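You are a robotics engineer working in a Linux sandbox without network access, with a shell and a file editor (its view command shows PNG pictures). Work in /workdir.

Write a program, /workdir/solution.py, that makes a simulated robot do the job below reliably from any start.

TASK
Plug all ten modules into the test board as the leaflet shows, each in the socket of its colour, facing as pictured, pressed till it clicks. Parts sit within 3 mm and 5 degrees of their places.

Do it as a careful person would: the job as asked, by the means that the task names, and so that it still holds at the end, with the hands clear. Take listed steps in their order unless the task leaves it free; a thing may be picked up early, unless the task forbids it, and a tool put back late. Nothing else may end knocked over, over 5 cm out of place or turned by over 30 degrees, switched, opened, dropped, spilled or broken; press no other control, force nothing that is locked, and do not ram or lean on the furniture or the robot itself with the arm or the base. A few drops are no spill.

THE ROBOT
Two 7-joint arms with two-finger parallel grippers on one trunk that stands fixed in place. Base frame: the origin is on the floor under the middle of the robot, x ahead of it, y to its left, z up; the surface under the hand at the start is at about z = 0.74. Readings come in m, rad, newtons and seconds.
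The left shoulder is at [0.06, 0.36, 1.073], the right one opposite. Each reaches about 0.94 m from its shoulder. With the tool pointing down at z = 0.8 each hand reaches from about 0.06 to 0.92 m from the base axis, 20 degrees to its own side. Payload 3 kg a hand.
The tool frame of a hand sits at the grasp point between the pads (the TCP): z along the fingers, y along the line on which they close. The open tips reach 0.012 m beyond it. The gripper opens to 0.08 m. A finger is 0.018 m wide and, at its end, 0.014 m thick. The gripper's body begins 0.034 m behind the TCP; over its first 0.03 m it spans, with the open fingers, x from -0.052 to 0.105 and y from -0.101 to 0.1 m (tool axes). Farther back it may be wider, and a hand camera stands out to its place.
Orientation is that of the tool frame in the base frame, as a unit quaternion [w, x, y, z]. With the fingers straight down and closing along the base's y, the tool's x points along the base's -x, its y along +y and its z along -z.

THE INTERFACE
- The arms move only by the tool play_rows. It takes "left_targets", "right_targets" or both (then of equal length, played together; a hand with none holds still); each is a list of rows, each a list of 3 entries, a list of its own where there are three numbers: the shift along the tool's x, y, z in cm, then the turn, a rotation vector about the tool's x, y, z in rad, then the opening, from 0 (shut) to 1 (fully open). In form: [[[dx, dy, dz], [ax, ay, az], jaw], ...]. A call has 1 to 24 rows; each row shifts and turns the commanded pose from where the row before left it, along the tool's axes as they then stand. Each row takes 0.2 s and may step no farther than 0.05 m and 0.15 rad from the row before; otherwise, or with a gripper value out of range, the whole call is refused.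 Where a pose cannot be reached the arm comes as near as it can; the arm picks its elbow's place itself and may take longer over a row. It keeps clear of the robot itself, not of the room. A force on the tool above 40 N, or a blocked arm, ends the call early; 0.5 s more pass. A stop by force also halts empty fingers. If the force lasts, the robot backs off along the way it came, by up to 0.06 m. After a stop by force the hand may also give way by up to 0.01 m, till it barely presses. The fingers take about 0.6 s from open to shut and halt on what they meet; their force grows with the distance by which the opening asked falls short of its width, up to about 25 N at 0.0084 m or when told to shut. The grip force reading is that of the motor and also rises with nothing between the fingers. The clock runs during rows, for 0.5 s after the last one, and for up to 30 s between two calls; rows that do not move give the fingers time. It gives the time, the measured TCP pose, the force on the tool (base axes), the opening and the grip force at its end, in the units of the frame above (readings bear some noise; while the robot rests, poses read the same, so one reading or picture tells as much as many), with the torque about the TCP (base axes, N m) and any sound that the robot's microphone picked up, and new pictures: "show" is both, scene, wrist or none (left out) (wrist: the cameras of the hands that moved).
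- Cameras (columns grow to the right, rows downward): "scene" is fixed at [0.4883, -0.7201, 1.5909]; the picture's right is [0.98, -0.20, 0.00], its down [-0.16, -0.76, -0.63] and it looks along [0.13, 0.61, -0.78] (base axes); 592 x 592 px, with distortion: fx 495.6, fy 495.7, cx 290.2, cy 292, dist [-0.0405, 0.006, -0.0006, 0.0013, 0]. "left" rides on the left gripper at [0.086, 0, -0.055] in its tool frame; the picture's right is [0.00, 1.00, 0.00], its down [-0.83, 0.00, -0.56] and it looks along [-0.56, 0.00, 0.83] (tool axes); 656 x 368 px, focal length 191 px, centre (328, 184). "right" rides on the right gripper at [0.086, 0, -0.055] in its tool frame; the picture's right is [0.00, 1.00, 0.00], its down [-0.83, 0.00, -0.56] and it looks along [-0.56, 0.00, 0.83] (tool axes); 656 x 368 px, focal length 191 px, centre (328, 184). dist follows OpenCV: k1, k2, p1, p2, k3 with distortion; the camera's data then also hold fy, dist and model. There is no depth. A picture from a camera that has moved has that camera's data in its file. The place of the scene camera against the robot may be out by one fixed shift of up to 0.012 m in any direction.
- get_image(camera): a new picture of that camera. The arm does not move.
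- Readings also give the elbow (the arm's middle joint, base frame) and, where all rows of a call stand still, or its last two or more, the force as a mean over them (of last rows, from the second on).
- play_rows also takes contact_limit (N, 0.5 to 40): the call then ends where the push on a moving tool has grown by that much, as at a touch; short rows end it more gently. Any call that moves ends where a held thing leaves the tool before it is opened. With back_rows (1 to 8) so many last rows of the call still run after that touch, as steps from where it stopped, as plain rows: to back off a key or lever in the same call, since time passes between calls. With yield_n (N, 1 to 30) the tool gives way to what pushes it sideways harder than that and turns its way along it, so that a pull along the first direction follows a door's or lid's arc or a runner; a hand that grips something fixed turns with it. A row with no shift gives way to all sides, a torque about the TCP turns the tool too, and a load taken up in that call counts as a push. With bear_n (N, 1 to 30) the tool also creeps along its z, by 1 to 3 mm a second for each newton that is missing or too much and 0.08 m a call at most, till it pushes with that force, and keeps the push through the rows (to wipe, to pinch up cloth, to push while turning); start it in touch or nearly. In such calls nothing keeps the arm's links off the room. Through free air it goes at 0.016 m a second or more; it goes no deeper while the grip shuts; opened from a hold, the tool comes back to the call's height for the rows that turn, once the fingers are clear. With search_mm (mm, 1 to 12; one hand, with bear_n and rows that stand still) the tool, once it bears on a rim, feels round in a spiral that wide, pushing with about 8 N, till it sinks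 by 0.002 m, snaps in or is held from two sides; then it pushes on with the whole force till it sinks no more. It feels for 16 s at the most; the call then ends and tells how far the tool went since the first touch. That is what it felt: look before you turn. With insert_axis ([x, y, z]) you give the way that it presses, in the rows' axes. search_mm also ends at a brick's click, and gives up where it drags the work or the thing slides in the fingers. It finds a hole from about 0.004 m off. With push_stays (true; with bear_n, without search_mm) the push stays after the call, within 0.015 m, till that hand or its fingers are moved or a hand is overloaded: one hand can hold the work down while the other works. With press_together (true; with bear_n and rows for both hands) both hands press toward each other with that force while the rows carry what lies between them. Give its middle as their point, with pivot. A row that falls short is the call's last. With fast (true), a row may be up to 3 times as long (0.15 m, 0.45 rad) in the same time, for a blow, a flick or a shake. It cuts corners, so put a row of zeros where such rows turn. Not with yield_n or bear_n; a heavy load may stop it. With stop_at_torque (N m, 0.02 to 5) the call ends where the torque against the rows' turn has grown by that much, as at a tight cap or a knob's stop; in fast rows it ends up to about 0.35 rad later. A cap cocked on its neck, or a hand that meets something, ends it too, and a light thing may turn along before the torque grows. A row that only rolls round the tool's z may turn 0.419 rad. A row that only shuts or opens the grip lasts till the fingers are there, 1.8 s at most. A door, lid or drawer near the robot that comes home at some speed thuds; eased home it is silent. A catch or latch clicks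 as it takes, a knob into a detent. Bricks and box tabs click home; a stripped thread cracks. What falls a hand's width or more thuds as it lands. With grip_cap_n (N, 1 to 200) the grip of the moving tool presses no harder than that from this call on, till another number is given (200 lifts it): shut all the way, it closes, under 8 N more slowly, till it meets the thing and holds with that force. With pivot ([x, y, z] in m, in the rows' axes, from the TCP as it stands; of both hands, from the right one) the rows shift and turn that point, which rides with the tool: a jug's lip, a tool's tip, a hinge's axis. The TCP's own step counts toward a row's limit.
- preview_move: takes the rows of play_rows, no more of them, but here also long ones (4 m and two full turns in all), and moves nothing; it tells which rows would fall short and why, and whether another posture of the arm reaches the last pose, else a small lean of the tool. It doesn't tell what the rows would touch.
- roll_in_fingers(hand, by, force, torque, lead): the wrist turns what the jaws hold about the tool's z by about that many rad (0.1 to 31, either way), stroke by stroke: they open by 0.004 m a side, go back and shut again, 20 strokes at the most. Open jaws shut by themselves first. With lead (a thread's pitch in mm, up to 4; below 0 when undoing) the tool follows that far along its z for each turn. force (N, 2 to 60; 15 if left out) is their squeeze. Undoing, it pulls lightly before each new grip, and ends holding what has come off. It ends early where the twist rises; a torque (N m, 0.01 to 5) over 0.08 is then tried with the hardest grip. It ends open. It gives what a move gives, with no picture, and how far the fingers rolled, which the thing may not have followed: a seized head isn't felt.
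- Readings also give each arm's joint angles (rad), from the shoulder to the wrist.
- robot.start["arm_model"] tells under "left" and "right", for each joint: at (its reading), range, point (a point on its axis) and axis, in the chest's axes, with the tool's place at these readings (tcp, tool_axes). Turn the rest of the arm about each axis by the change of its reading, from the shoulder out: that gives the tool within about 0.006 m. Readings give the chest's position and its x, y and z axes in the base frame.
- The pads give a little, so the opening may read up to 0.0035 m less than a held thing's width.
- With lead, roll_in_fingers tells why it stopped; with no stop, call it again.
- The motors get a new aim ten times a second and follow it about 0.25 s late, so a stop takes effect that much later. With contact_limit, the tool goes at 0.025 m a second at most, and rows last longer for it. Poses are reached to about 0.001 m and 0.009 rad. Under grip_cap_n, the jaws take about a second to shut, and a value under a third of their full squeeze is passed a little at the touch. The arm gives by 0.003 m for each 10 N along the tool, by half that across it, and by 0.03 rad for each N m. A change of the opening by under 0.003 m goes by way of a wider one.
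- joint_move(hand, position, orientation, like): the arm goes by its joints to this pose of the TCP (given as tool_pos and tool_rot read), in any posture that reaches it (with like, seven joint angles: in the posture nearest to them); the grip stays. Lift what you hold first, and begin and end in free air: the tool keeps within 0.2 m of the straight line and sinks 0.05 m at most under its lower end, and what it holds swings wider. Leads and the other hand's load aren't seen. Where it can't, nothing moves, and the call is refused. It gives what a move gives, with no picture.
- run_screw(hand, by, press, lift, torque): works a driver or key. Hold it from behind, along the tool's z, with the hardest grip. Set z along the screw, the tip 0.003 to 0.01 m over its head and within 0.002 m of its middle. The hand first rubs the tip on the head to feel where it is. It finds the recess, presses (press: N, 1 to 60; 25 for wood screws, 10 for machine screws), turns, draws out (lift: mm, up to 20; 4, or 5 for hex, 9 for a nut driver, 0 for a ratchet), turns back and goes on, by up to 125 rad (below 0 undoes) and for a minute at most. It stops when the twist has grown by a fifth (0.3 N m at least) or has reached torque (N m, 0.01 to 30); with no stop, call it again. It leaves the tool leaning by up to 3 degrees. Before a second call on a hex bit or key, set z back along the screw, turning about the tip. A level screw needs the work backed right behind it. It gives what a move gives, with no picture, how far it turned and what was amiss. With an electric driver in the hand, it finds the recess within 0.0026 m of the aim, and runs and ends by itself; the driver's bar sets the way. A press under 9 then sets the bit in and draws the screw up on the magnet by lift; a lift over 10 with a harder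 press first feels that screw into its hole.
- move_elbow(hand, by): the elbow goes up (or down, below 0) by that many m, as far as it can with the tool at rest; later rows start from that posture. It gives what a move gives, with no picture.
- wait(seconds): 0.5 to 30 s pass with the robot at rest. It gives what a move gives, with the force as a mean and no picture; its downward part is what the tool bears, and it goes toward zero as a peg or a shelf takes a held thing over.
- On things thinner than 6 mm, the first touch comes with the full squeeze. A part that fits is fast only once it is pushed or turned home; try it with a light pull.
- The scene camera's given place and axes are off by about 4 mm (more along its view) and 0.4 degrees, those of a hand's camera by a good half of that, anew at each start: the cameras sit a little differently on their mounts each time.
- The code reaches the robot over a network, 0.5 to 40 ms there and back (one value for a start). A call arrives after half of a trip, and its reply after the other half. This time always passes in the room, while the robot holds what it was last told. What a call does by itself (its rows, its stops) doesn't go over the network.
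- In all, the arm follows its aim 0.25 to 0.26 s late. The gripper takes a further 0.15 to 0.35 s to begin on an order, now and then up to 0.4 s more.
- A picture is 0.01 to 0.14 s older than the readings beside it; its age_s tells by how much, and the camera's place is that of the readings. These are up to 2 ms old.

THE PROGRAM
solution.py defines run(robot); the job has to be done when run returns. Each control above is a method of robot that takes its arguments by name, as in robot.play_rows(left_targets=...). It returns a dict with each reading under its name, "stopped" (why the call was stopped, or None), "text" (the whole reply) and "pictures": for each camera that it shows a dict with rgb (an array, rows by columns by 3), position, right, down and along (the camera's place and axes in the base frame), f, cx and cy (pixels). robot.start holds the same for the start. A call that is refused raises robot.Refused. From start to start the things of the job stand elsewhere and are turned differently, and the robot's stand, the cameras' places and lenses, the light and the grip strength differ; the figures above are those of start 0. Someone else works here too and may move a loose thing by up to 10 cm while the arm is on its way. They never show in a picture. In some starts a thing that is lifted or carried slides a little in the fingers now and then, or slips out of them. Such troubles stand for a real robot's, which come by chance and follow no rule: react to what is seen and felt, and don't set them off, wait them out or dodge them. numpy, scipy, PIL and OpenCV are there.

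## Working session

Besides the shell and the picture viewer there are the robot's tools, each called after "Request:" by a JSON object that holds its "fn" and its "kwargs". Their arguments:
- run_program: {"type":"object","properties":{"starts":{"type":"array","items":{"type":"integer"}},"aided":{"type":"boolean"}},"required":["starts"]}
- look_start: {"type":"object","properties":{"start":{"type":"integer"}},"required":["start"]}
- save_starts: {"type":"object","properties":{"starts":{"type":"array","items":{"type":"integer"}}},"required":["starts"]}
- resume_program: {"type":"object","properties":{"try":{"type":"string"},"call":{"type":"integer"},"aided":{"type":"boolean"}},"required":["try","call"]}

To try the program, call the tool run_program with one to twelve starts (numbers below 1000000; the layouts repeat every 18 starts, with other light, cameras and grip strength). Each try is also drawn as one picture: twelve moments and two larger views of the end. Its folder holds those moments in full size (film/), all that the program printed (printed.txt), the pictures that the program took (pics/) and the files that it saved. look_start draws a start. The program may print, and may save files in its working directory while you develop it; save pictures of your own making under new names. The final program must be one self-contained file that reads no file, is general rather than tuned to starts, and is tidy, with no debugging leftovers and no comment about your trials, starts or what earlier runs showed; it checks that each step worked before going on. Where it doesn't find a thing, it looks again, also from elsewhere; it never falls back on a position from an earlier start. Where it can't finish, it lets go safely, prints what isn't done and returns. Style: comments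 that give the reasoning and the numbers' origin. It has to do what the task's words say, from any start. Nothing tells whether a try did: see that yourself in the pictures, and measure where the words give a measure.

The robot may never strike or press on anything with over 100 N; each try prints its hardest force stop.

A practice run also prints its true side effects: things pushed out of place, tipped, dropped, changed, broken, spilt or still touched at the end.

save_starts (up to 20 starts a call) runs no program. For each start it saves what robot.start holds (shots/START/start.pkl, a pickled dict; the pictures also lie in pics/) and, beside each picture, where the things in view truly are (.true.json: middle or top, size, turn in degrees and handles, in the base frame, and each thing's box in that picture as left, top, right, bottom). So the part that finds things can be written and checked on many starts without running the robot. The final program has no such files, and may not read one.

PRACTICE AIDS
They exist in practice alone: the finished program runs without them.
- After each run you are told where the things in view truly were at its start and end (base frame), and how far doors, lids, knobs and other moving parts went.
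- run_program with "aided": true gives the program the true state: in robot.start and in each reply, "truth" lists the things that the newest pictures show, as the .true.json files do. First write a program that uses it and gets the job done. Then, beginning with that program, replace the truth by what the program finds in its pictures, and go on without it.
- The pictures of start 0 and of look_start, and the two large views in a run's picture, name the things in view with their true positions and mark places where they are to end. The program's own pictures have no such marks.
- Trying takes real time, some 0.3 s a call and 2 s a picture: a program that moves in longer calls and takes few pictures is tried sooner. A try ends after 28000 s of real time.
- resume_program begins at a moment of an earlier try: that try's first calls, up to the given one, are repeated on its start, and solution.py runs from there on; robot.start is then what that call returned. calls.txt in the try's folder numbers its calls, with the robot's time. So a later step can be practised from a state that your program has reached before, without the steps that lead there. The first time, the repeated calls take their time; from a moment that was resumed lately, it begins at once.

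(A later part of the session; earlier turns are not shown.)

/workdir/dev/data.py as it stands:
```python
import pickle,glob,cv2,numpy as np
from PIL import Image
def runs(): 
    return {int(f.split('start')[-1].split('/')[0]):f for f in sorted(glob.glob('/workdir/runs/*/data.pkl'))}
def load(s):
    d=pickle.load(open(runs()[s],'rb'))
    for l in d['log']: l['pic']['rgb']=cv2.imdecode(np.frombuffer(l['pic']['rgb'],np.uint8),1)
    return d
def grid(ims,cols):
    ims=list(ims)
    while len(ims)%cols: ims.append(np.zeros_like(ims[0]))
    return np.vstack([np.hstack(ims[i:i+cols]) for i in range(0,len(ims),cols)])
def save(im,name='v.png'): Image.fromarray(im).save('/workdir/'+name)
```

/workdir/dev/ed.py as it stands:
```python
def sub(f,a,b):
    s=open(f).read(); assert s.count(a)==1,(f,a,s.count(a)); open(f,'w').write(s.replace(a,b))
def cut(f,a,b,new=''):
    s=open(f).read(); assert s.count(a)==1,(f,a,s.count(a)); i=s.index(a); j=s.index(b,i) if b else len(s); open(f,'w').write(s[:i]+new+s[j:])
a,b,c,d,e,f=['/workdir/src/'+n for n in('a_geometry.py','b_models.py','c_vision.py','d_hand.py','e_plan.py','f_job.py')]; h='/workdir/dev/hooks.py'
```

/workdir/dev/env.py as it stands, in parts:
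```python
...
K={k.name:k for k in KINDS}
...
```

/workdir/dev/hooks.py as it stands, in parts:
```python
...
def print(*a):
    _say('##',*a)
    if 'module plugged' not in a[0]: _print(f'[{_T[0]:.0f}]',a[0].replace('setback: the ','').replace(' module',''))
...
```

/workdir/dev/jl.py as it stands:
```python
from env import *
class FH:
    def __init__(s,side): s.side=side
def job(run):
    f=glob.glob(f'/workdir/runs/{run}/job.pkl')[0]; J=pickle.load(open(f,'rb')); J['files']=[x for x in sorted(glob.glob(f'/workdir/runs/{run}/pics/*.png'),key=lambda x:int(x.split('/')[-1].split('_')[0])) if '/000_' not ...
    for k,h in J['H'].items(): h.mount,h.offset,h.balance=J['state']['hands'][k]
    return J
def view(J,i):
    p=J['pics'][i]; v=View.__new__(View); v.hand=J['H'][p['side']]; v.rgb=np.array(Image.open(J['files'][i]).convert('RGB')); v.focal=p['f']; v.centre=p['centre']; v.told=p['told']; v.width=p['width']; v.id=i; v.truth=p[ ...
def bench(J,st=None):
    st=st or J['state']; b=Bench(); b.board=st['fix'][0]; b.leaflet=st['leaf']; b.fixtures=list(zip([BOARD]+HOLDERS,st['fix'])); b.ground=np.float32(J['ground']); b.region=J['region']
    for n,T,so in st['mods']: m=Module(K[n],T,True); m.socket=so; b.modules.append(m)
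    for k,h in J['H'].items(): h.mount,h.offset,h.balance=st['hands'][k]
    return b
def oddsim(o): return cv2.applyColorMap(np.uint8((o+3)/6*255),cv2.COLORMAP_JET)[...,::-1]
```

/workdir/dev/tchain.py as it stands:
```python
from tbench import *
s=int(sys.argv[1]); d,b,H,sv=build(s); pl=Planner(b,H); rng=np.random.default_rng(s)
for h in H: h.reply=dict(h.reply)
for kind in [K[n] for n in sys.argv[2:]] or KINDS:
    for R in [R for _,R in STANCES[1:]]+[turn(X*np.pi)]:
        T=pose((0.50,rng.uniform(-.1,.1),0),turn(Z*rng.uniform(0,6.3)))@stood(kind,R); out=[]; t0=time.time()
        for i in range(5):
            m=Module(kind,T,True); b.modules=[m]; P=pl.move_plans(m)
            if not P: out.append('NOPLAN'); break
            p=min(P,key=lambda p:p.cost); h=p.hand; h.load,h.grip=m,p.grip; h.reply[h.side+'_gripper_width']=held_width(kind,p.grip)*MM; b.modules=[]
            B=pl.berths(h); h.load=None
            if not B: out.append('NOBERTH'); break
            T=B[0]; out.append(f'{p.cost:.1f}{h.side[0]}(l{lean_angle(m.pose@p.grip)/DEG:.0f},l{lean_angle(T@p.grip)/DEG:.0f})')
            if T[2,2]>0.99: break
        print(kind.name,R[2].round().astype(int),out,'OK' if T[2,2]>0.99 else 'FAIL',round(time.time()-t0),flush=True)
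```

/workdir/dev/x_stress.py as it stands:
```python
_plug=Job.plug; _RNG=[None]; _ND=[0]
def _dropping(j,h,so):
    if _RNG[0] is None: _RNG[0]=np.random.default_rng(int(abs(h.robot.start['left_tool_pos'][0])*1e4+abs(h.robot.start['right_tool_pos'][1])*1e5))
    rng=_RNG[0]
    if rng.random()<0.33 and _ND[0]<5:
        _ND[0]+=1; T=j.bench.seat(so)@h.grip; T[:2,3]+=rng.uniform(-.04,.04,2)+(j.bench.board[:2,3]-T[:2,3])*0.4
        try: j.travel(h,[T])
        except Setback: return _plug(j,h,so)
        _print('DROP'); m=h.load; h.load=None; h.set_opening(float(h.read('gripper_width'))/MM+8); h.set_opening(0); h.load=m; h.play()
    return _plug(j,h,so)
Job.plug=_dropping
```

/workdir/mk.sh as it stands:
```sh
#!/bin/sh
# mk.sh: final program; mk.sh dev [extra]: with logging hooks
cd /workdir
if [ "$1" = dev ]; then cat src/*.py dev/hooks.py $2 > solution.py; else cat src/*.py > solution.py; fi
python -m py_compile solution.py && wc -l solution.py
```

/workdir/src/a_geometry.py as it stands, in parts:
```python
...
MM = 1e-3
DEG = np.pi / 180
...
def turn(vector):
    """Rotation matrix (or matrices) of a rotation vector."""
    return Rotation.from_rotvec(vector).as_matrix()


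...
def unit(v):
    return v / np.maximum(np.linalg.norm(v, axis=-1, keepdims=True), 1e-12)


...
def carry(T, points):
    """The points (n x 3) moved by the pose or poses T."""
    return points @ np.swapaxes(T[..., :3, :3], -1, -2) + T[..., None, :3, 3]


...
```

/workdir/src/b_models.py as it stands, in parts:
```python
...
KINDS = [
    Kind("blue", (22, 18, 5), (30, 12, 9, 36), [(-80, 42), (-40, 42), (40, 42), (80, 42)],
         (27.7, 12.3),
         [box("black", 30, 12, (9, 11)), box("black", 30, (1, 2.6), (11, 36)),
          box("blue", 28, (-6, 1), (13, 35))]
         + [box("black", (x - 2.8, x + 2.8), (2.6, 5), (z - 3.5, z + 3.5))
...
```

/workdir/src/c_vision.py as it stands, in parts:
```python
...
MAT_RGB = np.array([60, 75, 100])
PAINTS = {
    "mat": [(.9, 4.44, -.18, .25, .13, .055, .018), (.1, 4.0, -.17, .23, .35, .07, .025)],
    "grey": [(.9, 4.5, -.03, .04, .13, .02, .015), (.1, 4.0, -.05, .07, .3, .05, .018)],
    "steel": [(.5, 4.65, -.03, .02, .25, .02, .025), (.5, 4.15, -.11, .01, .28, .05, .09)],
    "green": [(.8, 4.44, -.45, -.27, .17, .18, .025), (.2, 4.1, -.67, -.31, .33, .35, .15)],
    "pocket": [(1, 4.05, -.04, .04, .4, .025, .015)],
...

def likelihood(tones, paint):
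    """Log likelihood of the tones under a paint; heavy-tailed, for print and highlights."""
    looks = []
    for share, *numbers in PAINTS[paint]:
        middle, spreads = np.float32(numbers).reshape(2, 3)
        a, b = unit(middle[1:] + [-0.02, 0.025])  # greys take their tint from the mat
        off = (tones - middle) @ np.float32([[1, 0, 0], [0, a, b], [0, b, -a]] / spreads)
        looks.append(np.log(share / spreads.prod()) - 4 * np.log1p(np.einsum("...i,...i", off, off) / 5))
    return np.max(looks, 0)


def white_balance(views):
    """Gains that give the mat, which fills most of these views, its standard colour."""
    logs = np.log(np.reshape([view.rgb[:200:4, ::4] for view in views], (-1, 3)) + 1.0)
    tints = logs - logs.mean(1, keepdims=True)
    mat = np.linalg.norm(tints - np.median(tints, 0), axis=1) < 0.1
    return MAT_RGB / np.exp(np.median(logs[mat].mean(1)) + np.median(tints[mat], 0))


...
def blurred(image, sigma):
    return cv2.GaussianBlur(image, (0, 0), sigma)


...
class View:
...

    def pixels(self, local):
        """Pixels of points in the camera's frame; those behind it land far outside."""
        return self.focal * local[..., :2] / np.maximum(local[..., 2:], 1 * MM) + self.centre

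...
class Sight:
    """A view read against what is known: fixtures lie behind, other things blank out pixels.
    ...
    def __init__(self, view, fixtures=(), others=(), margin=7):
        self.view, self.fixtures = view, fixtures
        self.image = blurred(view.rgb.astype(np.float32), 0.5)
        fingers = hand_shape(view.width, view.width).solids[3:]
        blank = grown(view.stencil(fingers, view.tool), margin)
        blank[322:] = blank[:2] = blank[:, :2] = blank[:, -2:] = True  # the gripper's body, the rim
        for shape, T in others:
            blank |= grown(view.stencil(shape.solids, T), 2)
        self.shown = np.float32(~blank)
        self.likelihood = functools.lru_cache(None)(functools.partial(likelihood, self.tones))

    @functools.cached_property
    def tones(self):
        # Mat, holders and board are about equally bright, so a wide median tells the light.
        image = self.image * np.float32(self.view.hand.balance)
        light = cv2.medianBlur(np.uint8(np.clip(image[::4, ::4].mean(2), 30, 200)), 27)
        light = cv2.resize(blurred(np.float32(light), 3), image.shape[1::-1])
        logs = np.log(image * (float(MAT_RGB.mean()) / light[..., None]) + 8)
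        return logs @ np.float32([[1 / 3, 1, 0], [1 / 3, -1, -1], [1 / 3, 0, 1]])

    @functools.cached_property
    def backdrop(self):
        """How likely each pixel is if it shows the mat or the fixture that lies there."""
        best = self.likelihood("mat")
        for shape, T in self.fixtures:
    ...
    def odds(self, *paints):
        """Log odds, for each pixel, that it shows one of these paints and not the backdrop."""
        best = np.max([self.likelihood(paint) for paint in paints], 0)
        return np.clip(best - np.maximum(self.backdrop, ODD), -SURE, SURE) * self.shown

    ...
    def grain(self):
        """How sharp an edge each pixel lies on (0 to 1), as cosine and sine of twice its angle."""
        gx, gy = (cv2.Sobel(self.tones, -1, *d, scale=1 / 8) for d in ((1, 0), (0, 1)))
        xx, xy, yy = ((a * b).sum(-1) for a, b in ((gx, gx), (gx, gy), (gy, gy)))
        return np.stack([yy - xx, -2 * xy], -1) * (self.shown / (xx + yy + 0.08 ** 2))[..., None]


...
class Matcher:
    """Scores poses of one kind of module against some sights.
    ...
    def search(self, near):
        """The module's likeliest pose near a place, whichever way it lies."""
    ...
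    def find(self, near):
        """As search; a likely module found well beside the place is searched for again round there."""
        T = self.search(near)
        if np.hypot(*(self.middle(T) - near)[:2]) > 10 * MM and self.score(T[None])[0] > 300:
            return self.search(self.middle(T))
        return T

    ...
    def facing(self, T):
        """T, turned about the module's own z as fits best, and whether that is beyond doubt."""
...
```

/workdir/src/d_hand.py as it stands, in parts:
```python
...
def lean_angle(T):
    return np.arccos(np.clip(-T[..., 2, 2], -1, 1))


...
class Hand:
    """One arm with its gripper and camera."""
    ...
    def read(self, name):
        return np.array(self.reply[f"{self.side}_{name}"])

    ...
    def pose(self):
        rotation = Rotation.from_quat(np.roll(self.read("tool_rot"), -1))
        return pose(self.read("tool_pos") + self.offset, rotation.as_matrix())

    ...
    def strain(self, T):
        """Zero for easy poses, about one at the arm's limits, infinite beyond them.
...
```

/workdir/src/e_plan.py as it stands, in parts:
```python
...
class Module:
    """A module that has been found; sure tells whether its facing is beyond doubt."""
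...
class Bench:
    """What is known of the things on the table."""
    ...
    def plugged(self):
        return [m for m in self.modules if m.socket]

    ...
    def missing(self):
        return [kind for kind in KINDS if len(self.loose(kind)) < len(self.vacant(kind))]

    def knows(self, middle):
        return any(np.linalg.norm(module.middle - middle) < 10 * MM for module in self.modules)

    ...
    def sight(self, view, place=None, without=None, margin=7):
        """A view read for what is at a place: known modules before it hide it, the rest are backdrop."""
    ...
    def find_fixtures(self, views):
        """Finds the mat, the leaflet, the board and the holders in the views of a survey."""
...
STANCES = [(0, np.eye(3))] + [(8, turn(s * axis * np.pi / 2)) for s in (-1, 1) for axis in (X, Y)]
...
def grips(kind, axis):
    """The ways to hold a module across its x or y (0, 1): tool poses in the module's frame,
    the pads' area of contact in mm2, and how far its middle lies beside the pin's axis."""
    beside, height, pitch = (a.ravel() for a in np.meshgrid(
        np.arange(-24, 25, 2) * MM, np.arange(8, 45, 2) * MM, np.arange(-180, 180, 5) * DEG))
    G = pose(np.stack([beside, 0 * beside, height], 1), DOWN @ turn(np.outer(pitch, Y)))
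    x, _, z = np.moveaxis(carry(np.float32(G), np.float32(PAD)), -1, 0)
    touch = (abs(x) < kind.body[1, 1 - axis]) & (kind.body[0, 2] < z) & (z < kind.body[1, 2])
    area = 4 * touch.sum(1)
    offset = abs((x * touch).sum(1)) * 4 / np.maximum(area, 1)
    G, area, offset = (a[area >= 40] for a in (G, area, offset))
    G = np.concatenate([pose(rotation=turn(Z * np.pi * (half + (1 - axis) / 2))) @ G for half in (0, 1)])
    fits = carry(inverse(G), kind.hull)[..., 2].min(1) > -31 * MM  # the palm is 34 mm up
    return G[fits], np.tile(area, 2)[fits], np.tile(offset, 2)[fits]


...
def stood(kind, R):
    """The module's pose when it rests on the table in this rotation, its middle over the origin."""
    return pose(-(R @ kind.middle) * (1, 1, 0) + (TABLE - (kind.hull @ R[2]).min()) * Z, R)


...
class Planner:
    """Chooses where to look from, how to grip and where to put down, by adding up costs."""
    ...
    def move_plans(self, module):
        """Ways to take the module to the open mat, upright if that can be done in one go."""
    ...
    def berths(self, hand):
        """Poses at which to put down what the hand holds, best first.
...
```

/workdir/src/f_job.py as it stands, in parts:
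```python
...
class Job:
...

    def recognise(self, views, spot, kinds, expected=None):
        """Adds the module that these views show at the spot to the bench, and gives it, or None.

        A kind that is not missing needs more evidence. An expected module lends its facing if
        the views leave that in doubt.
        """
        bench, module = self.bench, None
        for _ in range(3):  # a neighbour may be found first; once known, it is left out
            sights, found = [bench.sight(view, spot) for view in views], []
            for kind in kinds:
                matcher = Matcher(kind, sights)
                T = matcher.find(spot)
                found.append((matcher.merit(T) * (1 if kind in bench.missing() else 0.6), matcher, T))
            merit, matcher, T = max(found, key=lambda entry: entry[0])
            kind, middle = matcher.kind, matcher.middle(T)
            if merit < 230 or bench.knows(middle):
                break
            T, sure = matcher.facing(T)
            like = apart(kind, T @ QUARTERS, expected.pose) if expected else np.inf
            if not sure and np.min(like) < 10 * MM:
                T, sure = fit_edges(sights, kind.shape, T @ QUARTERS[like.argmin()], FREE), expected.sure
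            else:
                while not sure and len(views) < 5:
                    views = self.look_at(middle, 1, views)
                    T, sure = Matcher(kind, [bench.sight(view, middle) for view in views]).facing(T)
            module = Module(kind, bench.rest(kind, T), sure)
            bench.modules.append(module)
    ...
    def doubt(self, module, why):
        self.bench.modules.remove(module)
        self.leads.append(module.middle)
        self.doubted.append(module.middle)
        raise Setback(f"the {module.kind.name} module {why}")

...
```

```bash
cd /workdir; W=200 dev/L 020_start236 2040 2490 | grep -v "RECOVER\|LEAD\|merit"; W=170 dev/L 020_start236 2095 2116 all
```

```text
[2042.2] confirms False beige off [0.7] [-0.2] 0.56 TRUE d[0.6, -0.9, 0.4] yaw-0 tilt179/180
[2042.2] ## setback: the beige module is not where it was
[2065.9] facing beige False 3 TRUE d[0.8, -0.9, 0.2] yaw-0 tilt178/180
[2079.1] facing beige False 4 TRUE d[0.8, -0.9, 0.2] yaw-0 tilt178/180
[2085.2] facing beige False 5 TRUE d[0.8, -0.9, 0.2] yaw-0 tilt178/180
[2095.8] PICK beige right cost 14.1 axis 0 w 26 pitch 140 lean 42 [0.0, 4.0, 8.0] open 42 socket None goal [0.6337, 0.0831, 0.7701]
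[2114.8] ## setback: the beige module could not be gripped
[2138.9] facing beige False 3 TRUE d[0.9, -0.8, 0.2] yaw-0 tilt179/180
[2150.1] facing beige False 4 TRUE d[0.9, -0.8, 0.2] yaw-0 tilt179/180
[2160.4] facing beige False 5 TRUE d[0.9, -0.8, 0.2] yaw-0 tilt179/180
[2165.7] PICK beige right cost 16.3 axis 0 w 26 pitch 140 lean 41 [0.0, 6.0, 8.0] open 42 socket None goal [0.6318, 0.0832, 0.7701]
[2184.7] ## setback: the beige module could not be gripped
[2208.2] facing beige False 3 TRUE d[1.0, -0.8, 0.2] yaw-1 tilt179/180
[2219.2] facing beige False 4 TRUE d[1.0, -0.8, 0.2] yaw-1 tilt179/180
[2230.3] facing beige False 5 TRUE d[1.0, -0.8, 0.2] yaw-1 tilt179/180
[2230.3] PICK beige left cost 17.7 axis 0 w 26 pitch 180 lean 1 [0.0, 0.0, 8.0] open 42 socket None goal [0.6379, 0.0832, 0.7702]
[2259.7] lifted beige TRUE d[0.3, 0.2, 0.9] yaw0 tilt179/180
[2259.7] PUT_DOWN
[2281.5] inhand beige TRUE d[0.3, 0.2, 1.3] yaw-0 tilt180/179
[2281.5] brought [0.5, 0.06, 0.7625] up [0.0, 0.0, -1.0] tcp goal [0.5, 0.06, 0.7545] lean 0
[2316.0] facing beige False 3 TRUE d[0.7, -0.2, 0.8] yaw-0 tilt179/180
[2316.0] PICK beige left cost 14.3 axis 0 w 26 pitch 150 lean 29 [-0.0, -18.0, 8.0] open 42 socket None goal [0.5087, 0.0753, 0.755]
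[2333.3] ## setback: the beige module could not be gripped
[2357.3] facing beige False 3 TRUE d[0.4, -0.2, 0.6] yaw-0 tilt179/180
[2366.9] facing beige False 4 TRUE d[0.4, -0.2, 0.6] yaw-0 tilt179/180
[2373.5] facing beige False 5 TRUE d[0.4, -0.2, 0.6] yaw-0 tilt179/180
[2385.2] PICK beige right cost 13.7 axis 1 w 26 pitch 150 lean 30 [-14.0, 0.0, 8.0] open 42 socket None goal [0.4873, 0.0668, 0.7547]
[2402.2] ## setback: the beige module could not be gripped
[2415.7] joint_move None ([0.1858, -0.3399, 1.374], [0.599, 0.161, -0.726, 2.11, 0.14, 0.909, -0.204]) [-0.07, 0.126, -0.038, 2.101, 0.005, 0.922, -0.108]
[2432.9] facing beige False 3 TRUE d[0.3, -0.4, 0.7] yaw-0 tilt180/180
[2446.4] facing beige False 4 TRUE d[0.3, -0.4, 0.7] yaw-0 tilt180/180
[2456.1] facing beige False 5 TRUE d[0.3, -0.4, 0.7] yaw-0 tilt180/180
[2456.1] PICK beige left cost 14.9 axis 0 w 26 pitch 150 lean 30 [0.0, 14.0, 8.0] open 42 socket None goal [0.4923, 0.0475, 0.7548]
[2484.1] ## setback: the beige module could not be gripped
[2095.8]   c1101 l 18r  [0.6202, 0.4194, 0.9992] F [0.5, 0.5, -0.1] w 0.0415
[2095.8] PICK beige right cost 14.1 axis 0 w 26 pitch 140 lean 42 [0.0, 4.0, 8.0] open 42 socket None goal [0.6337, 0.0831, 0.7701]
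[2101.5]   c1104 r 24r  [0.6368, 0.0842, 0.8396] F [-0.2, 0.1, -0.4] w 0.042
[2104.3]   c1105 r 6r {'contact_limit': 3.0} [0.6341, 0.0846, 0.8007] F [0.0, 0.2, -0.4] w 0.042
[2105.8]   c1106 r 5r {'contact_limit': 3.0} [0.6342, 0.0842, 0.8017] F [0.7, -0.3, 0.3] w 0.042
[2107.4]   c1107 r 5r {'contact_limit': 3.0} [0.6341, 0.0843, 0.8017] F [0.0, 0.9, 0.3] w 0.042
[2109.9]   c1108 r 6r {'contact_limit': 3.0} [0.6341, 0.082, 0.7709] F [0.1, -0.6, 0.9] w 0.042
[2111.2]   c1109 r 5r {'contact_limit': 3.0} [0.634, 0.0832, 0.7712] F [0.3, -0.7, -0.2] w 0.042 stopped in row 4 (right hand): the force on the tool changed by as much a
[2112.3]   c1110 r 3r  [0.6342, 0.0831, 0.7712] F [0.6, -0.5, -0.6] w 0.042
[2114.8]   c1111 r 6r {'contact_limit': 6} [0.6347, 0.0839, 0.8018] F [0.7, 0.3, -0.2] w 0.042
[2114.8] ## setback: the beige module could not be gripped
[2114.8] RECOVER
```

```bash
cd /workdir; cat > dev/gripfail.py <<'EOF'
import re,glob,sys,numpy as np
for f in sorted(glob.glob(f'/workdir/runs/{sys.argv[1]}*/log.txt')):
    L=open(f).read().split('\n'); 
    for i,l in enumerate(L):
        if 'could not be gripped' in l and 'setback' in l:
            j=max(k for k in range(i) if 'PICK' in L[k]); goal=np.array(eval(L[j].split('goal ')[1]))
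            st=[x for x in L[j:i] if 'stopped in' in x]
            if st:
                p=np.array(eval(re.search(r'(\[0\.\d+, -?\d\.\d+, 0\.\d+\])',st[-1])[1])); what=f'touch {np.round((p-goal)*1e3,1)} z{(p[2]-.74)*1e3:.1f}'
            else: what='width '+' '.join(re.search(r' w ([\d.]+)',x)[1] for x in L[i-4:i] if ' w ' in x and '  c' in x)
            print(f.split('/')[-2],l[:8],re.search(r'PICK (.*?) \[',L[j])[1],what)
EOF
python dev/gripfail.py 020; python dev/gripfail.py 01[89]
```

```text
020_start236 [ 487.3] yellow right cost 4.8 axis 0 w 21 pitch 55 lean 35 touch [ 0.5  1.2 -0.4] z15.9
020_start236 [1221.6] blue left cost 5.3 axis 0 w 30 pitch 65 lean 32 touch [-1.4 -2.2 -0.3] z21.4
020_start236 [1271.8] blue left cost 8.2 axis 0 w 30 pitch 65 lean 35 touch [0.  0.5 0.6] z21.5
020_start236 [1320.6] blue left cost 9.5 axis 0 w 30 pitch 65 lean 33 touch [-3.  -0.5  0.3] z21.6
020_start236 [1450.1] blue left cost 3.6 axis 0 w 30 pitch 60 lean 28 touch [-1.7  0.1 -1.3] z15.3
020_start236 [2114.8] beige right cost 14.1 axis 0 w 26 pitch 140 lean 42 touch [0.3 0.1 1.1] z31.2
020_start236 [2184.7] beige right cost 16.3 axis 0 w 26 pitch 140 lean 41 touch [0.7 2.  0.6] z30.7
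020_start236 [2333.3] beige left cost 14.3 axis 0 w 26 pitch 150 lean 29 touch [-0.7 -0.6  0.7] z15.7
020_start236 [2402.2] beige right cost 13.7 axis 1 w 26 pitch 150 lean 30 touch [-0.2  0.2  0.9] z15.6
020_start236 [2484.1] beige left cost 14.9 axis 0 w 26 pitch 150 lean 30 touch [-1.  -0.8  0.4] z15.2
020_start236 [2548.6] beige left cost 16.2 axis 0 w 26 pitch 150 lean 29 touch [-0.6 -1.9  0.5] z15.4
020_start236 [2621.6] beige right cost 15.7 axis 1 w 26 pitch 150 lean 30 touch [ 0.9 -1.5  0.4] z15.4
020_start236 [2763.2] beige left cost 15.2 axis 0 w 26 pitch 155 lean 24 touch [-0.7 -0.7  0.5] z15.2
020_start237 [1999.3] beige right cost 13.9 axis 1 w 26 pitch 130 lean 50 touch [ 1.6 -0.5  0.3] z14.9
020_start237 [2062.5] beige left cost 13.8 axis 0 w 26 pitch 150 lean 30 touch [-1.   1.4 -0.1] z15.1
020_start237 [2130.2] beige right cost 14.2 axis 1 w 26 pitch 150 lean 29 touch [ 1.5 -0.5  0.4] z15.6
020_start246 [ 639.8] blue left cost 2.6 axis 1 w 12 pitch 60 lean 30 width 0.0278 0.0278 0.0278 0.0278
020_start246 [1132.9] black right cost 3.8 axis 1 w 13 pitch 60 lean 31 touch [ 0.5  0.  -1.9] z15.9
020_start247 [ 837.8] blue right cost 4.8 axis 0 w 30 pitch 40 lean 49 touch [-0.6 -1.9 -0.2] z15.7
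020_start247 [ 889.4] blue right cost 5.9 axis 0 w 30 pitch 60 lean 31 touch [ 0.5 -0.9 -0.5] z16.9
020_start247 [ 940.2] blue right cost 6.6 axis 0 w 30 pitch 40 lean 50 touch [ 0.5 -1.  -1.1] z14.9
020_start247 [1000.4] blue right cost 6.9 axis 0 w 30 pitch 60 lean 30 touch [ 0.8 -0.3 -0.9] z15.3
020_start247 [1055.3] blue right cost 7.6 axis 0 w 30 pitch 65 lean 25 touch [ 0.9 -1.1  0.4] z16.1
020_start247 [1105.0] blue right cost 9.3 axis 0 w 30 pitch 40 lean 50 touch [-0.3 -1.3 -1.9] z15.7
020_start247 [1165.9] blue right cost 9.2 axis 0 w 30 pitch 60 lean 30 touch [ 0.2 -1.6 -1.8] z16.0
020_start247 [1608.3] blue right cost 6.8 axis 0 w 30 pitch 50 lean 41 touch [1.1 0.1 0.3] z40.5
020_start247 [1658.6] blue right cost 9.0 axis 0 w 30 pitch 55 lean 37 touch [1.8 0.2 0.3] z40.6
020_start247 [1706.3] blue right cost 10.8 axis 0 w 30 pitch 50 lean 41 touch [2.7 1.2 0.6] z41.0
020_start247 [2191.8] purple right cost 0.6 axis 0 w 32 pitch 0 lean 0 touch [-1.7 -0.7 -1. ] z37.0
020_start249 [1072.2] blue right cost 4.2 axis 0 w 30 pitch 60 lean 30 touch [-0.1  0.7 -1.5] z16.2
020_start249 [1122.6] blue right cost 6.4 axis 0 w 30 pitch 65 lean 25 touch [ 0.3 -0.3  0.5] z15.9
020_start249 [1319.7] blue right cost 11.1 axis 0 w 30 pitch 90 lean 1 touch [ 1.1 -0.7 -2. ] z18.1
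020_start249 [1673.8] blue left cost 3.4 axis 0 w 30 pitch 60 lean 28 width 0.0456 0.0001 0.0455 0.0455
018_start209 [1184.2] white left cost 2.2 axis 1 pitch 5 lean 5 touch [ 1.4 -0.1 -0.9] z27.1
019_start218 [ 484.9] yellow right cost 4.7 axis 0 pitch 55 lean 35 touch [-0.5 -0.2 -1.2] z15.2
019_start224 [ 386.8] beige left cost 4.0 axis 0 pitch 35 lean 2 touch [ 0.8 -0.8 -0.2] z37.1
019_start224 [ 428.2] beige left cost 4.0 axis 0 pitch 35 lean 3 touch [ 1.  -1.6  0. ] z37.6
```

```bash
cd /workdir; W=190 dev/L 020_start246 610 640 all; W=190 dev/L 020_start249 1620 1700 all | grep -v "pic \|PARK"| tail -32
```

```text
[ 611.3]   c307 l 18r  [0.4979, -0.0517, 0.8212] F [-0.1, -0.2, -0.4] w 0.0797
[ 611.3]   pic 73
[ 611.3] RECOGNISE [0.5, 0.0, 0.755]
[ 611.3] merit 1186 blue [0.489, -0.02, 0.755] up [1.0, 0.01, 0.01] 2575 [2.1, 2.4, 2.0] 0.46
[ 611.3] facing blue True 3 TRUE d[0.1, 0.1, 0.0] yaw-46 tilt90/90
[ 611.3] PICK blue left cost 2.6 axis 1 w 12 pitch 60 lean 30 [6.0, 0.0, 30.0] open 28 socket None goal [0.5043, 0.0054, 0.7611]
[ 619.0]   c311 l 24r  [0.5027, -0.0025, 0.8305] F [-0.6, -0.6, -0.3] w 0.0278
[ 621.5]   c312 l 10r  [0.505, 0.0049, 0.8239] F [0.2, 0.2, -0.7] w 0.0278
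[ 624.0]   c313 l 6r {'contact_limit': 3.0} [0.5051, 0.0045, 0.7936] F [0.0, 0.1, -0.6] w 0.0278
[ 625.5]   c314 l 5r {'contact_limit': 3.0} [0.5037, 0.0051, 0.7941] F [0.0, 0.6, 0.4] w 0.0278
[ 627.1]   c315 l 5r {'contact_limit': 3.0} [0.5037, 0.0051, 0.7941] F [-0.4, -0.4, -0.1] w 0.0278
[ 628.6]   c316 l 5r {'contact_limit': 3.0} [0.5037, 0.0051, 0.7941] F [-0.8, -0.1, -0.7] w 0.0278
[ 628.6]   pic 74
[ 628.6] confirms True blue off [0.5] [1.8] 0.62 TRUE d[0.1, 0.1, 0.0] yaw-46 tilt90/90
[ 631.5]   c318 l 6r {'contact_limit': 3.0} [0.5049, 0.0062, 0.7615] F [-0.8, -0.3, 0.6] w 0.0278
[ 633.0]   c319 l 5r {'contact_limit': 3.0} [0.5033, 0.0044, 0.7602] F [0.3, -0.2, -0.4] w 0.0278
[ 634.5]   c320 l 5r {'contact_limit': 3.0} [0.5046, 0.004, 0.7592] F [0.5, -0.3, 0.2] w 0.0278
[ 636.1]   c321 l 5r {'contact_limit': 3.0} [0.506, 0.0058, 0.7615] F [-0.5, -0.1, 0.4] w 0.0278
[ 637.2]   c322 l 3r  [0.506, 0.0057, 0.7614] F [0.3, 0.2, 1.0] w 0.0278
[ 639.8]   c323 l 6r {'contact_limit': 6} [0.5052, 0.0057, 0.7934] F [0.0, -1.0, 0.0] w 0.0278
[ 639.8] ## setback: the blue module could not be gripped
[ 639.8] RECOVER
[1641.7]   c836 r 13r  [0.4305, -0.0573, 0.8224] F [-0.2, 0.3, -0.1] w 0.08
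[1641.7] RECOGNISE [0.5, 0.0, 0.746]
[1641.7] merit 1817 blue [0.481, -0.011, 0.746] up [0.0, 1.0, 0.03] 3459 [2.7, 2.4, 2.6] 0.53
[1641.7] facing blue True 3 TRUE d[-0.9, -0.4, 0.3] yaw-0 tilt88/90
[1648.6]   c839 r 24r  [0.586, -0.3583, 0.967] F [-0.8, 0.1, 0.5] w 0.08
[1651.3]   c840 r 11r  [0.6185, -0.4213, 0.9978] F [0.1, -0.4, -1.0] w 0.08
[1651.3] PICK blue left cost 3.4 axis 0 w 30 pitch 60 lean 28 [0.0, 10.0, 32.0] open 46 socket None goal [0.509, 0.0043, 0.7567]
[1657.0]   c843 l 24r  [0.536, 0.1066, 0.8682] F [1.0, 0.9, 0.0] w 0.0456
[1660.4]   c844 l 14r  [0.5091, 0.0043, 0.8245] F [0.4, 0.4, 0.5] w 0.0456
[1663.6]   c845 l 6r {'contact_limit': 3.0} [0.5084, 0.0038, 0.7758] F [0.5, 0.3, -0.3] w 0.0456
[1665.1]   c846 l 5r {'contact_limit': 3.0} [0.5078, 0.0045, 0.7769] F [0.9, 0.5, 0.0] w 0.0456
[1666.6]   c847 l 5r {'contact_limit': 3.0} [0.5083, 0.0051, 0.7768] F [-0.2, 0.3, -0.8] w 0.0456
[1668.7]   c848 l 5r {'contact_limit': 3.0} [0.5087, 0.0045, 0.757] F [-0.1, 0.1, -0.9] w 0.0456
[1670.2]   c849 l 3r  [0.5087, 0.0045, 0.757] F [-0.1, -0.8, -0.1] w 0.0001
[1671.7]   c850 l 3r  [0.5087, 0.0045, 0.757] F [-0.1, 0.9, 0.6] w 0.0455
[1673.8]   c851 l 5r {'contact_limit': 6} [0.508, 0.0051, 0.7766] F [0.4, 0.5, -0.4] w 0.0455
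[1673.8] ## setback: the blue module could not be gripped
[1673.8] RECOVER
[1676.6]   c852 l 6r {'contact_limit': 6} [0.5078, 0.005, 0.8141] F [-0.1, -0.5, -2.1] w 0.0455
[1678.1]   c853 l 3r  [0.5078, 0.005, 0.8141] F [0.0, -0.7, 0.0] w 0.0794
[1678.1] LEAD [0.501, -0.0, 0.746]
[1681.2]   c855 l 13r  [0.4796, -0.0217, 0.8228] F [0.7, 0.4, 1.0] w 0.0794
[1686.6]   c858 l 24r  [0.4666, -0.0063, 0.8228] F [0.8, -1.1, 1.0] w 0.0794
[1687.7]   c859 l 3r  [0.4666, -0.0064, 0.8228] F [-0.4, 0.2, 0.2] w 0.0794
[1692.1]   c862 l 19r  [0.5453, -0.0493, 0.8326] F [-1.2, -0.7, -0.3] w 0.0794
[1692.1] RECOGNISE [0.501, -0.0, 0.746]
[1692.1] merit 1655 blue [0.442, -0.046, 0.746] up [-0.01, 1.0, 0.02] 2979 [2.4, 2.7, 1.6] 0.56
[1692.1] merit 401 black [0.466, -0.017, 0.753] up [0.64, 0.72, -0.26] 1268 [2.8, 2.8, 2.1] 0.32
[1692.1] merit 603 beige [0.464, -0.035, 0.764] up [-0.21, -0.0, -0.98] 1788 [2.6, 1.7, 2.0] 0.34
[1692.1] merit 164 yellow [0.461, -0.028, 0.757] up [-0.0, 0.86, -0.5] 446 [0.9, 1.1, 0.5] 0.37
[1692.1] facing blue True 3 TRUE d[-0.3, -1.0, 0.2] yaw-0 tilt88/90
[1692.1] PICK blue left cost 3.7 axis 0 w 30 pitch 60 lean 28 [0.0, 10.0, 30.0] open 46 socket None goal [0.4678, -0.031, 0.7565]
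```

```bash
cd /workdir/dev; python - <<'EOF'
from ed import *
sub(c,'''    def pixels(self, local):''','''    def image(self):
        return blurred(self.rgb.astype(np.float32), 0.5)

    @functools.lru_cache(5)
    def tones(self):
        # Mat, holders and board are about equally bright, so a wide median tells the light.
        image = self.image() * np.float32(self.hand.balance)
        light = cv2.medianBlur(np.uint8(np.clip(image[::4, ::4].mean(2), 30, 200)), 27)
        light = cv2.resize(blurred(np.float32(light), 3), image.shape[1::-1])
        logs = np.log(image * (float(MAT_RGB.mean()) / light[..., None]) + 8)
        return logs @ np.float32([[1 / 3, 1, 0], [1 / 3, -1, -1], [1 / 3, 0, 1]])

    @functools.lru_cache(24)
    def likelihood(self, paint):
        """Each pixel's log likelihood under a paint; heavy-tailed, for print and highlights."""
        looks = []
        for share, *numbers in PAINTS[paint]:
            middle, spreads = np.float32(numbers).reshape(2, 3)
            a, b = unit(middle[1:] + [-0.02, 0.025])  # greys take their tint from the mat
            off = (self.tones() - middle) @ np.float32([[1, 0, 0], [0, a, b], [0, b, -a]] / spreads)
            looks.append(np.log(share / spreads.prod()) - 4 * np.log1p(np.einsum("...i,...i", off, off) / 5))
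        return np.max(looks, 0)

    def pixels(self, local):''')
cut(c,"def likelihood(tones, paint):","def white_balance")
cut(c,'''        self.likelihood = functools.lru_cache(None)''','''    @functools.cached_property
    def backdrop''','''
    @functools.cached_property
    def image(self):
        return self.view.image()

''')
sub(c,'''        self.view, self.fixtures = view, fixtures
        self.image = blurred(view.rgb.astype(np.float32), 0.5)
''','''        self.view, self.fixtures, self.likelihood = view, fixtures, view.likelihood
''')
sub(c,"cv2.Sobel(self.tones, -1","cv2.Sobel(self.view.tones(), -1")
cut(f,'''            sights, found = [bench.sight(view, spot) for view in views], []''','''            kind, middle = matcher''','''            sights = [bench.sight(view, spot) for view in views]
            found = (Matcher(kind, sights).find(spot) for kind in kinds)
            merit, matcher, T = max(((matcher.merit(T) * (1 if matcher.kind in bench.missing() else 0.6), matcher, T)
                                     for matcher, T in found), key=lambda entry: entry[0])
''')
EOF
python - <<'EOF'
import sys; sys.path.insert(0,'/workdir/dev')
from ed import *
cut(f,'''            found = (Matcher(kind, sights).find(spot)''','''            T, sure = matcher.facing(T)''','''            merit, kind, T = max((self.weigh(kind, sights, spot) for kind in kinds), key=lambda entry: entry[0])
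            middle = carry(T, kind.middle[None])[0]
            if merit < 230 or bench.knows(middle):
                break
''')
sub(f,"            T, sure = matcher.facing(T)\n","            T, sure = Matcher(kind, sights).facing(T)\n")
sub(f,'''    def recognise(self, views, spot, kinds, expected=None):''','''    def weigh(self, kind, sights, spot):
        """The evidence for this kind at the spot, with kind and pose. One that is not missing needs more."""
        matcher = Matcher(kind, sights)
        T = matcher.find(spot)
        return matcher.merit(T) * (1 if kind in self.bench.missing() else 0.6), kind, T

    def recognise(self, views, spot, kinds, expected=None):''')
sub(f,'''        A kind that is not missing needs more evidence. An expected module lends its facing if
        the views leave that in doubt.
''','''        An expected module lends its facing if the views leave that in doubt.
''')
EOF
sed -i 's/F.append((M.merit(T),M,T))/F.append((M.merit(T),types.SimpleNamespace(kind=k),T))/' tmem.py; python tmem.py; python - <<'EOF'
from jl import *
J=job('020_start234'); v=view(J,3); print(v.likelihood('mat').dtype,v.tones().dtype,Sight(v).odds('blue').dtype,Sight(v).grain.dtype)
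EOF
```

```text
import peak 97 now 97 1
views peak 116 now 116 1
fix14 peak 352 now 307 5
cal peak 352 now 307 6
fix22 peak 407 now 365 12
shows peak 407 now 365 12
unexp peak 407 now 365 14
blue peak 407 now 366 15
black peak 407 now 333 17
teal peak 407 now 346 18
beige peak 407 now 346 19
purple peak 407 now 346 20
white peak 407 now 346 21
yellow peak 407 now 346 22
plug peak 407 now 347 22
move peak 407 now 347 23
pinch peak 407 now 349 24
viewp peak 407 now 350 24
berths peak 407 now 350 24
grips peak 424 now 361 25
float32 float32 float32 float32
```

```bash
cd /workdir/dev; cat > tmem2.py <<'EOF'
from jl import *
import env,tracemalloc
tracemalloc.start()
def w(name,obj=env):
    f=getattr(obj,name)
    def g(*a,**k):
        c0=tracemalloc.get_traced_memory()[0]; tracemalloc.reset_peak(); o=f(*a,**k); c,p=tracemalloc.get_traced_memory(); print(name,c0>>20,'peak',p>>20,'after',c>>20); return o
    setattr(obj,name,g)
for n in 'find_mat find_leaflet find_plate stamp'.split(): w(n)
J=job('020_start234'); vs=[view(J,i) for i in range(22)]; b=Bench(); b.find_fixtures(vs)
EOF
python tmem2.py
```

```text
find_mat 46 peak 111 after 80
find_leaflet 80 peak 144 after 141
find_plate 184 peak 193 after 184
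find_plate 184 peak 188 after 184
find_plate 184 peak 188 after 184
stamp 185 peak 196 after 185
stamp 185 peak 254 after 185
stamp 185 peak 232 after 185
stamp 185 peak 208 after 185
```

```bash
cd /workdir/dev; ls cache | grep bench | head -5; (timeout 560 python tchain.py 1 blue black teal > /tmp/a.txt 2>&1 &); timeout 560 python tchain.py 1 beige purple white yellow > /tmp/b.txt 2>&1; while pgrep -f tchain >/dev/null; do sleep 2; done; cat /tmp/a.txt /tmp/b.txt
```

```text
bench108.pkl
bench109.pkl
bench110.pkl
bench111.pkl
bench112.pkl
Traceback (most recent call last):
  File "/workdir/dev/tchain.py", line 2, in <module>
    s=int(sys.argv[1]); d,b,H,sv=build(s); pl=Planner(b,H); rng=np.random.default_rng(s)
                                 ~~~~~^^^
  File "/workdir/dev/tbench.py", line 7, in build
    d=load(s); rb=FakeRobot(d['start']); H={k:Hand(rb,k) for k in('left','right')}; b=Bench(); f=f'/workdir/dev/cache/bench{s}.pkl'
  File "/workdir/dev/data.py", line 6, in load
    d=pickle.load(open(runs()[s],'rb'))
                       ~~~~~~^^^
KeyError: 1
Traceback (most recent call last):
  File "/workdir/dev/tchain.py", line 2, in <module>
    s=int(sys.argv[1]); d,b,H,sv=build(s); pl=Planner(b,H); rng=np.random.default_rng(s)
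                                 ~~~~~^^^
  File "/workdir/dev/tbench.py", line 7, in build
    d=load(s); rb=FakeRobot(d['start']); H={k:Hand(rb,k) for k in('left','right')}; b=Bench(); f=f'/workdir/dev/cache/bench{s}.pkl'
  File "/workdir/dev/data.py", line 6, in load
    d=pickle.load(open(runs()[s],'rb'))
                       ~~~~~~^^^
KeyError: 1
```

```bash
cd /workdir/dev; cat > tchain.py <<'EOF'
from jl import *
class R: pass
J=job(sys.argv[1]); r=R(); r.start=J['start']; H=[Hand(r,s) for s in('left','right')]; b=bench(J); pl=Planner(b,H); rng=np.random.default_rng(1); plugged=b.plugged()[:5]
for h in H: h.reply=dict(h.reply)
for kind in [K[n] for n in sys.argv[2:]] or KINDS:
    for R in [R for _,R in STANCES[1:]]+[turn(X*np.pi)]:
        T=pose((0.48,rng.uniform(-.1,.1),0),turn(Z*rng.uniform(0,6.3)))@stood(kind,R); out=[]; t0=time.time()
        for i in range(5):
            m=Module(kind,T,True); b.modules=plugged+[m]; P=pl.move_plans(m)
            if not P: out.append('NOPLAN'); break
            p=min(P,key=lambda p:p.cost); h=p.hand; h.load,h.grip=m,p.grip; h.reply[h.side+'_gripper_width']=p.width*MM; b.modules=list(plugged)
            B=pl.berths(h); h.load=None
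            if not B: out.append('NOBERTH'); break
            T=B[0]; out.append(f'{p.cost:.1f}{h.side[0]}(l{lean_angle(m.pose@p.grip)/DEG:.0f} s{h.strain(m.pose@p.grip):.1f},l{lean_angle(T@p.grip)/DEG:.0f} s{h.strain(T@p.grip):.1f})')
            if T[2,2]>0.99: break
        print(kind.name,R[2].round().astype(int),*out,'OK' if T[2,2]>0.99 else 'FAIL',round(time.time()-t0),flush=True)
EOF
(timeout 560 python tchain.py 020_start246 blue black teal > /tmp/a.txt 2>&1 &); timeout 560 python tchain.py 020_start246 beige purple white yellow > /tmp/b.txt 2>&1; while pgrep -f tchain >/dev/null; do sleep 2; done; cat /tmp/a.txt /tmp/b.txt
```

```text
blue [ 0 -1  0] 4.3l(l30 s0.5,l60 s0.0) OK 1
blue [1 0 0] 4.1r(l30 s1.5,l60 s0.0) OK 1
blue [0 1 0] 3.8l(l30 s0.0,l60 s0.0) OK 1
blue [-1  0  0] 2.9r(l50 s0.0,l40 s0.0) OK 1
blue [ 0  0 -1] 11.6l(l55 s0.1,l35 s0.0) 2.9l(l50 s0.0,l40 s0.0) OK 9
black [ 0 -1  0] 4.2r(l30 s0.6,l60 s0.0) OK 1
black [1 0 0] 4.1r(l50 s0.0,l40 s0.0) OK 0
black [0 1 0] 4.1l(l30 s0.5,l60 s0.0) OK 0
black [-1  0  0] 4.5r(l30 s1.2,l60 s0.0) OK 1
black [ 0  0 -1] 13.6r(l55 s0.4,l35 s0.0) 4.5r(l50 s0.0,l40 s0.0) OK 8
teal [ 0 -1  0] 4.5l(l30 s1.5,l60 s0.0) OK 1
teal [1 0 0] 4.4r(l30 s1.4,l60 s0.0) OK 1
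teal [0 1 0] 3.8r(l30 s0.8,l60 s0.0) OK 1
teal [-1  0  0] 3.2r(l55 s0.0,l35 s0.0) OK 1
teal [ 0  0 -1] 11.7l(l50 s0.0,l40 s0.0) 3.2l(l55 s0.0,l35 s0.0) OK 9
beige [ 0 -1  0] 4.2l(l35 s0.6,l55 s0.0) OK 1
beige [1 0 0] 5.5r(l35 s1.8,l55 s0.0) OK 1
beige [0 1 0] 3.7l(l35 s0.0,l55 s0.0) OK 1
beige [-1  0  0] 4.0r(l55 s0.0,l35 s0.0) OK 1
beige [ 0  0 -1] 17.0l(l0 s0.0,l0 s0.0) 17.0l(l0 s0.0,l0 s0.0) 17.0l(l0 s0.0,l0 s0.0) 17.0l(l0 s0.0,l0 s0.0) 17.0l(l0 s0.0,l0 s0.0) FAIL 20
purple [ 0 -1  0] 4.4r(l35 s0.8,l55 s0.0) OK 1
purple [1 0 0] 3.4r(l55 s0.0,l35 s0.0) OK 1
purple [0 1 0] 4.3l(l35 s0.6,l55 s0.0) OK 1
purple [-1  0  0] 4.1r(l55 s0.7,l35 s0.0) OK 1
purple [ 0  0 -1] 13.1r(l30 s1.0,l60 s0.0) 3.4r(l55 s0.0,l35 s0.0) OK 8
white [ 0 -1  0] 6.7l(l30 s1.5,l60 s0.0) OK 1
white [1 0 0] 4.9r(l35 s1.7,l55 s0.0) OK 1
white [0 1 0] 6.0r(l30 s0.8,l60 s0.0) OK 0
white [-1  0  0] 3.7r(l55 s0.0,l35 s0.0) OK 1
white [ 0  0 -1] 11.5r(l55 s0.0,l35 s0.0) 3.7r(l55 s0.0,l35 s0.0) OK 8
yellow [ 0 -1  0] 6.3r(l50 s0.0,l40 s0.0) OK 1
yellow [1 0 0] 4.2r(l55 s0.0,l35 s0.0) OK 1
yellow [0 1 0] 6.3l(l50 s0.0,l40 s0.0) OK 0
yellow [-1  0  0] 4.6l(l30 s0.8,l60 s0.0) OK 1
yellow [ 0  0 -1] 12.9l(l35 s1.2,l55 s0.0) 3.9l(l30 s0.0,l60 s0.0) OK 9
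```

```bash
cd /workdir/dev; sed -i 's/np.arange(8, 45, 2) \* MM/np.arange(2, 45, 2) * MM/' ../src/e_plan.py; timeout 560 python tchain.py 020_start246 beige purple | grep -v "1 *0\] \|^.* \[-*1" ; cd ..; ./mk.sh dev dev/x_stress.py
```

```text
beige [ 0  0 -1] 13.7r(l35 s1.0,l55 s0.0) 4.2r(l35 s0.5,l55 s0.0) OK 9
purple [ 0  0 -1] 12.7r(l30 s1.0,l60 s0.0) 3.6r(l35 s0.5,l55 s0.0) OK 11
1929 solution.py
```

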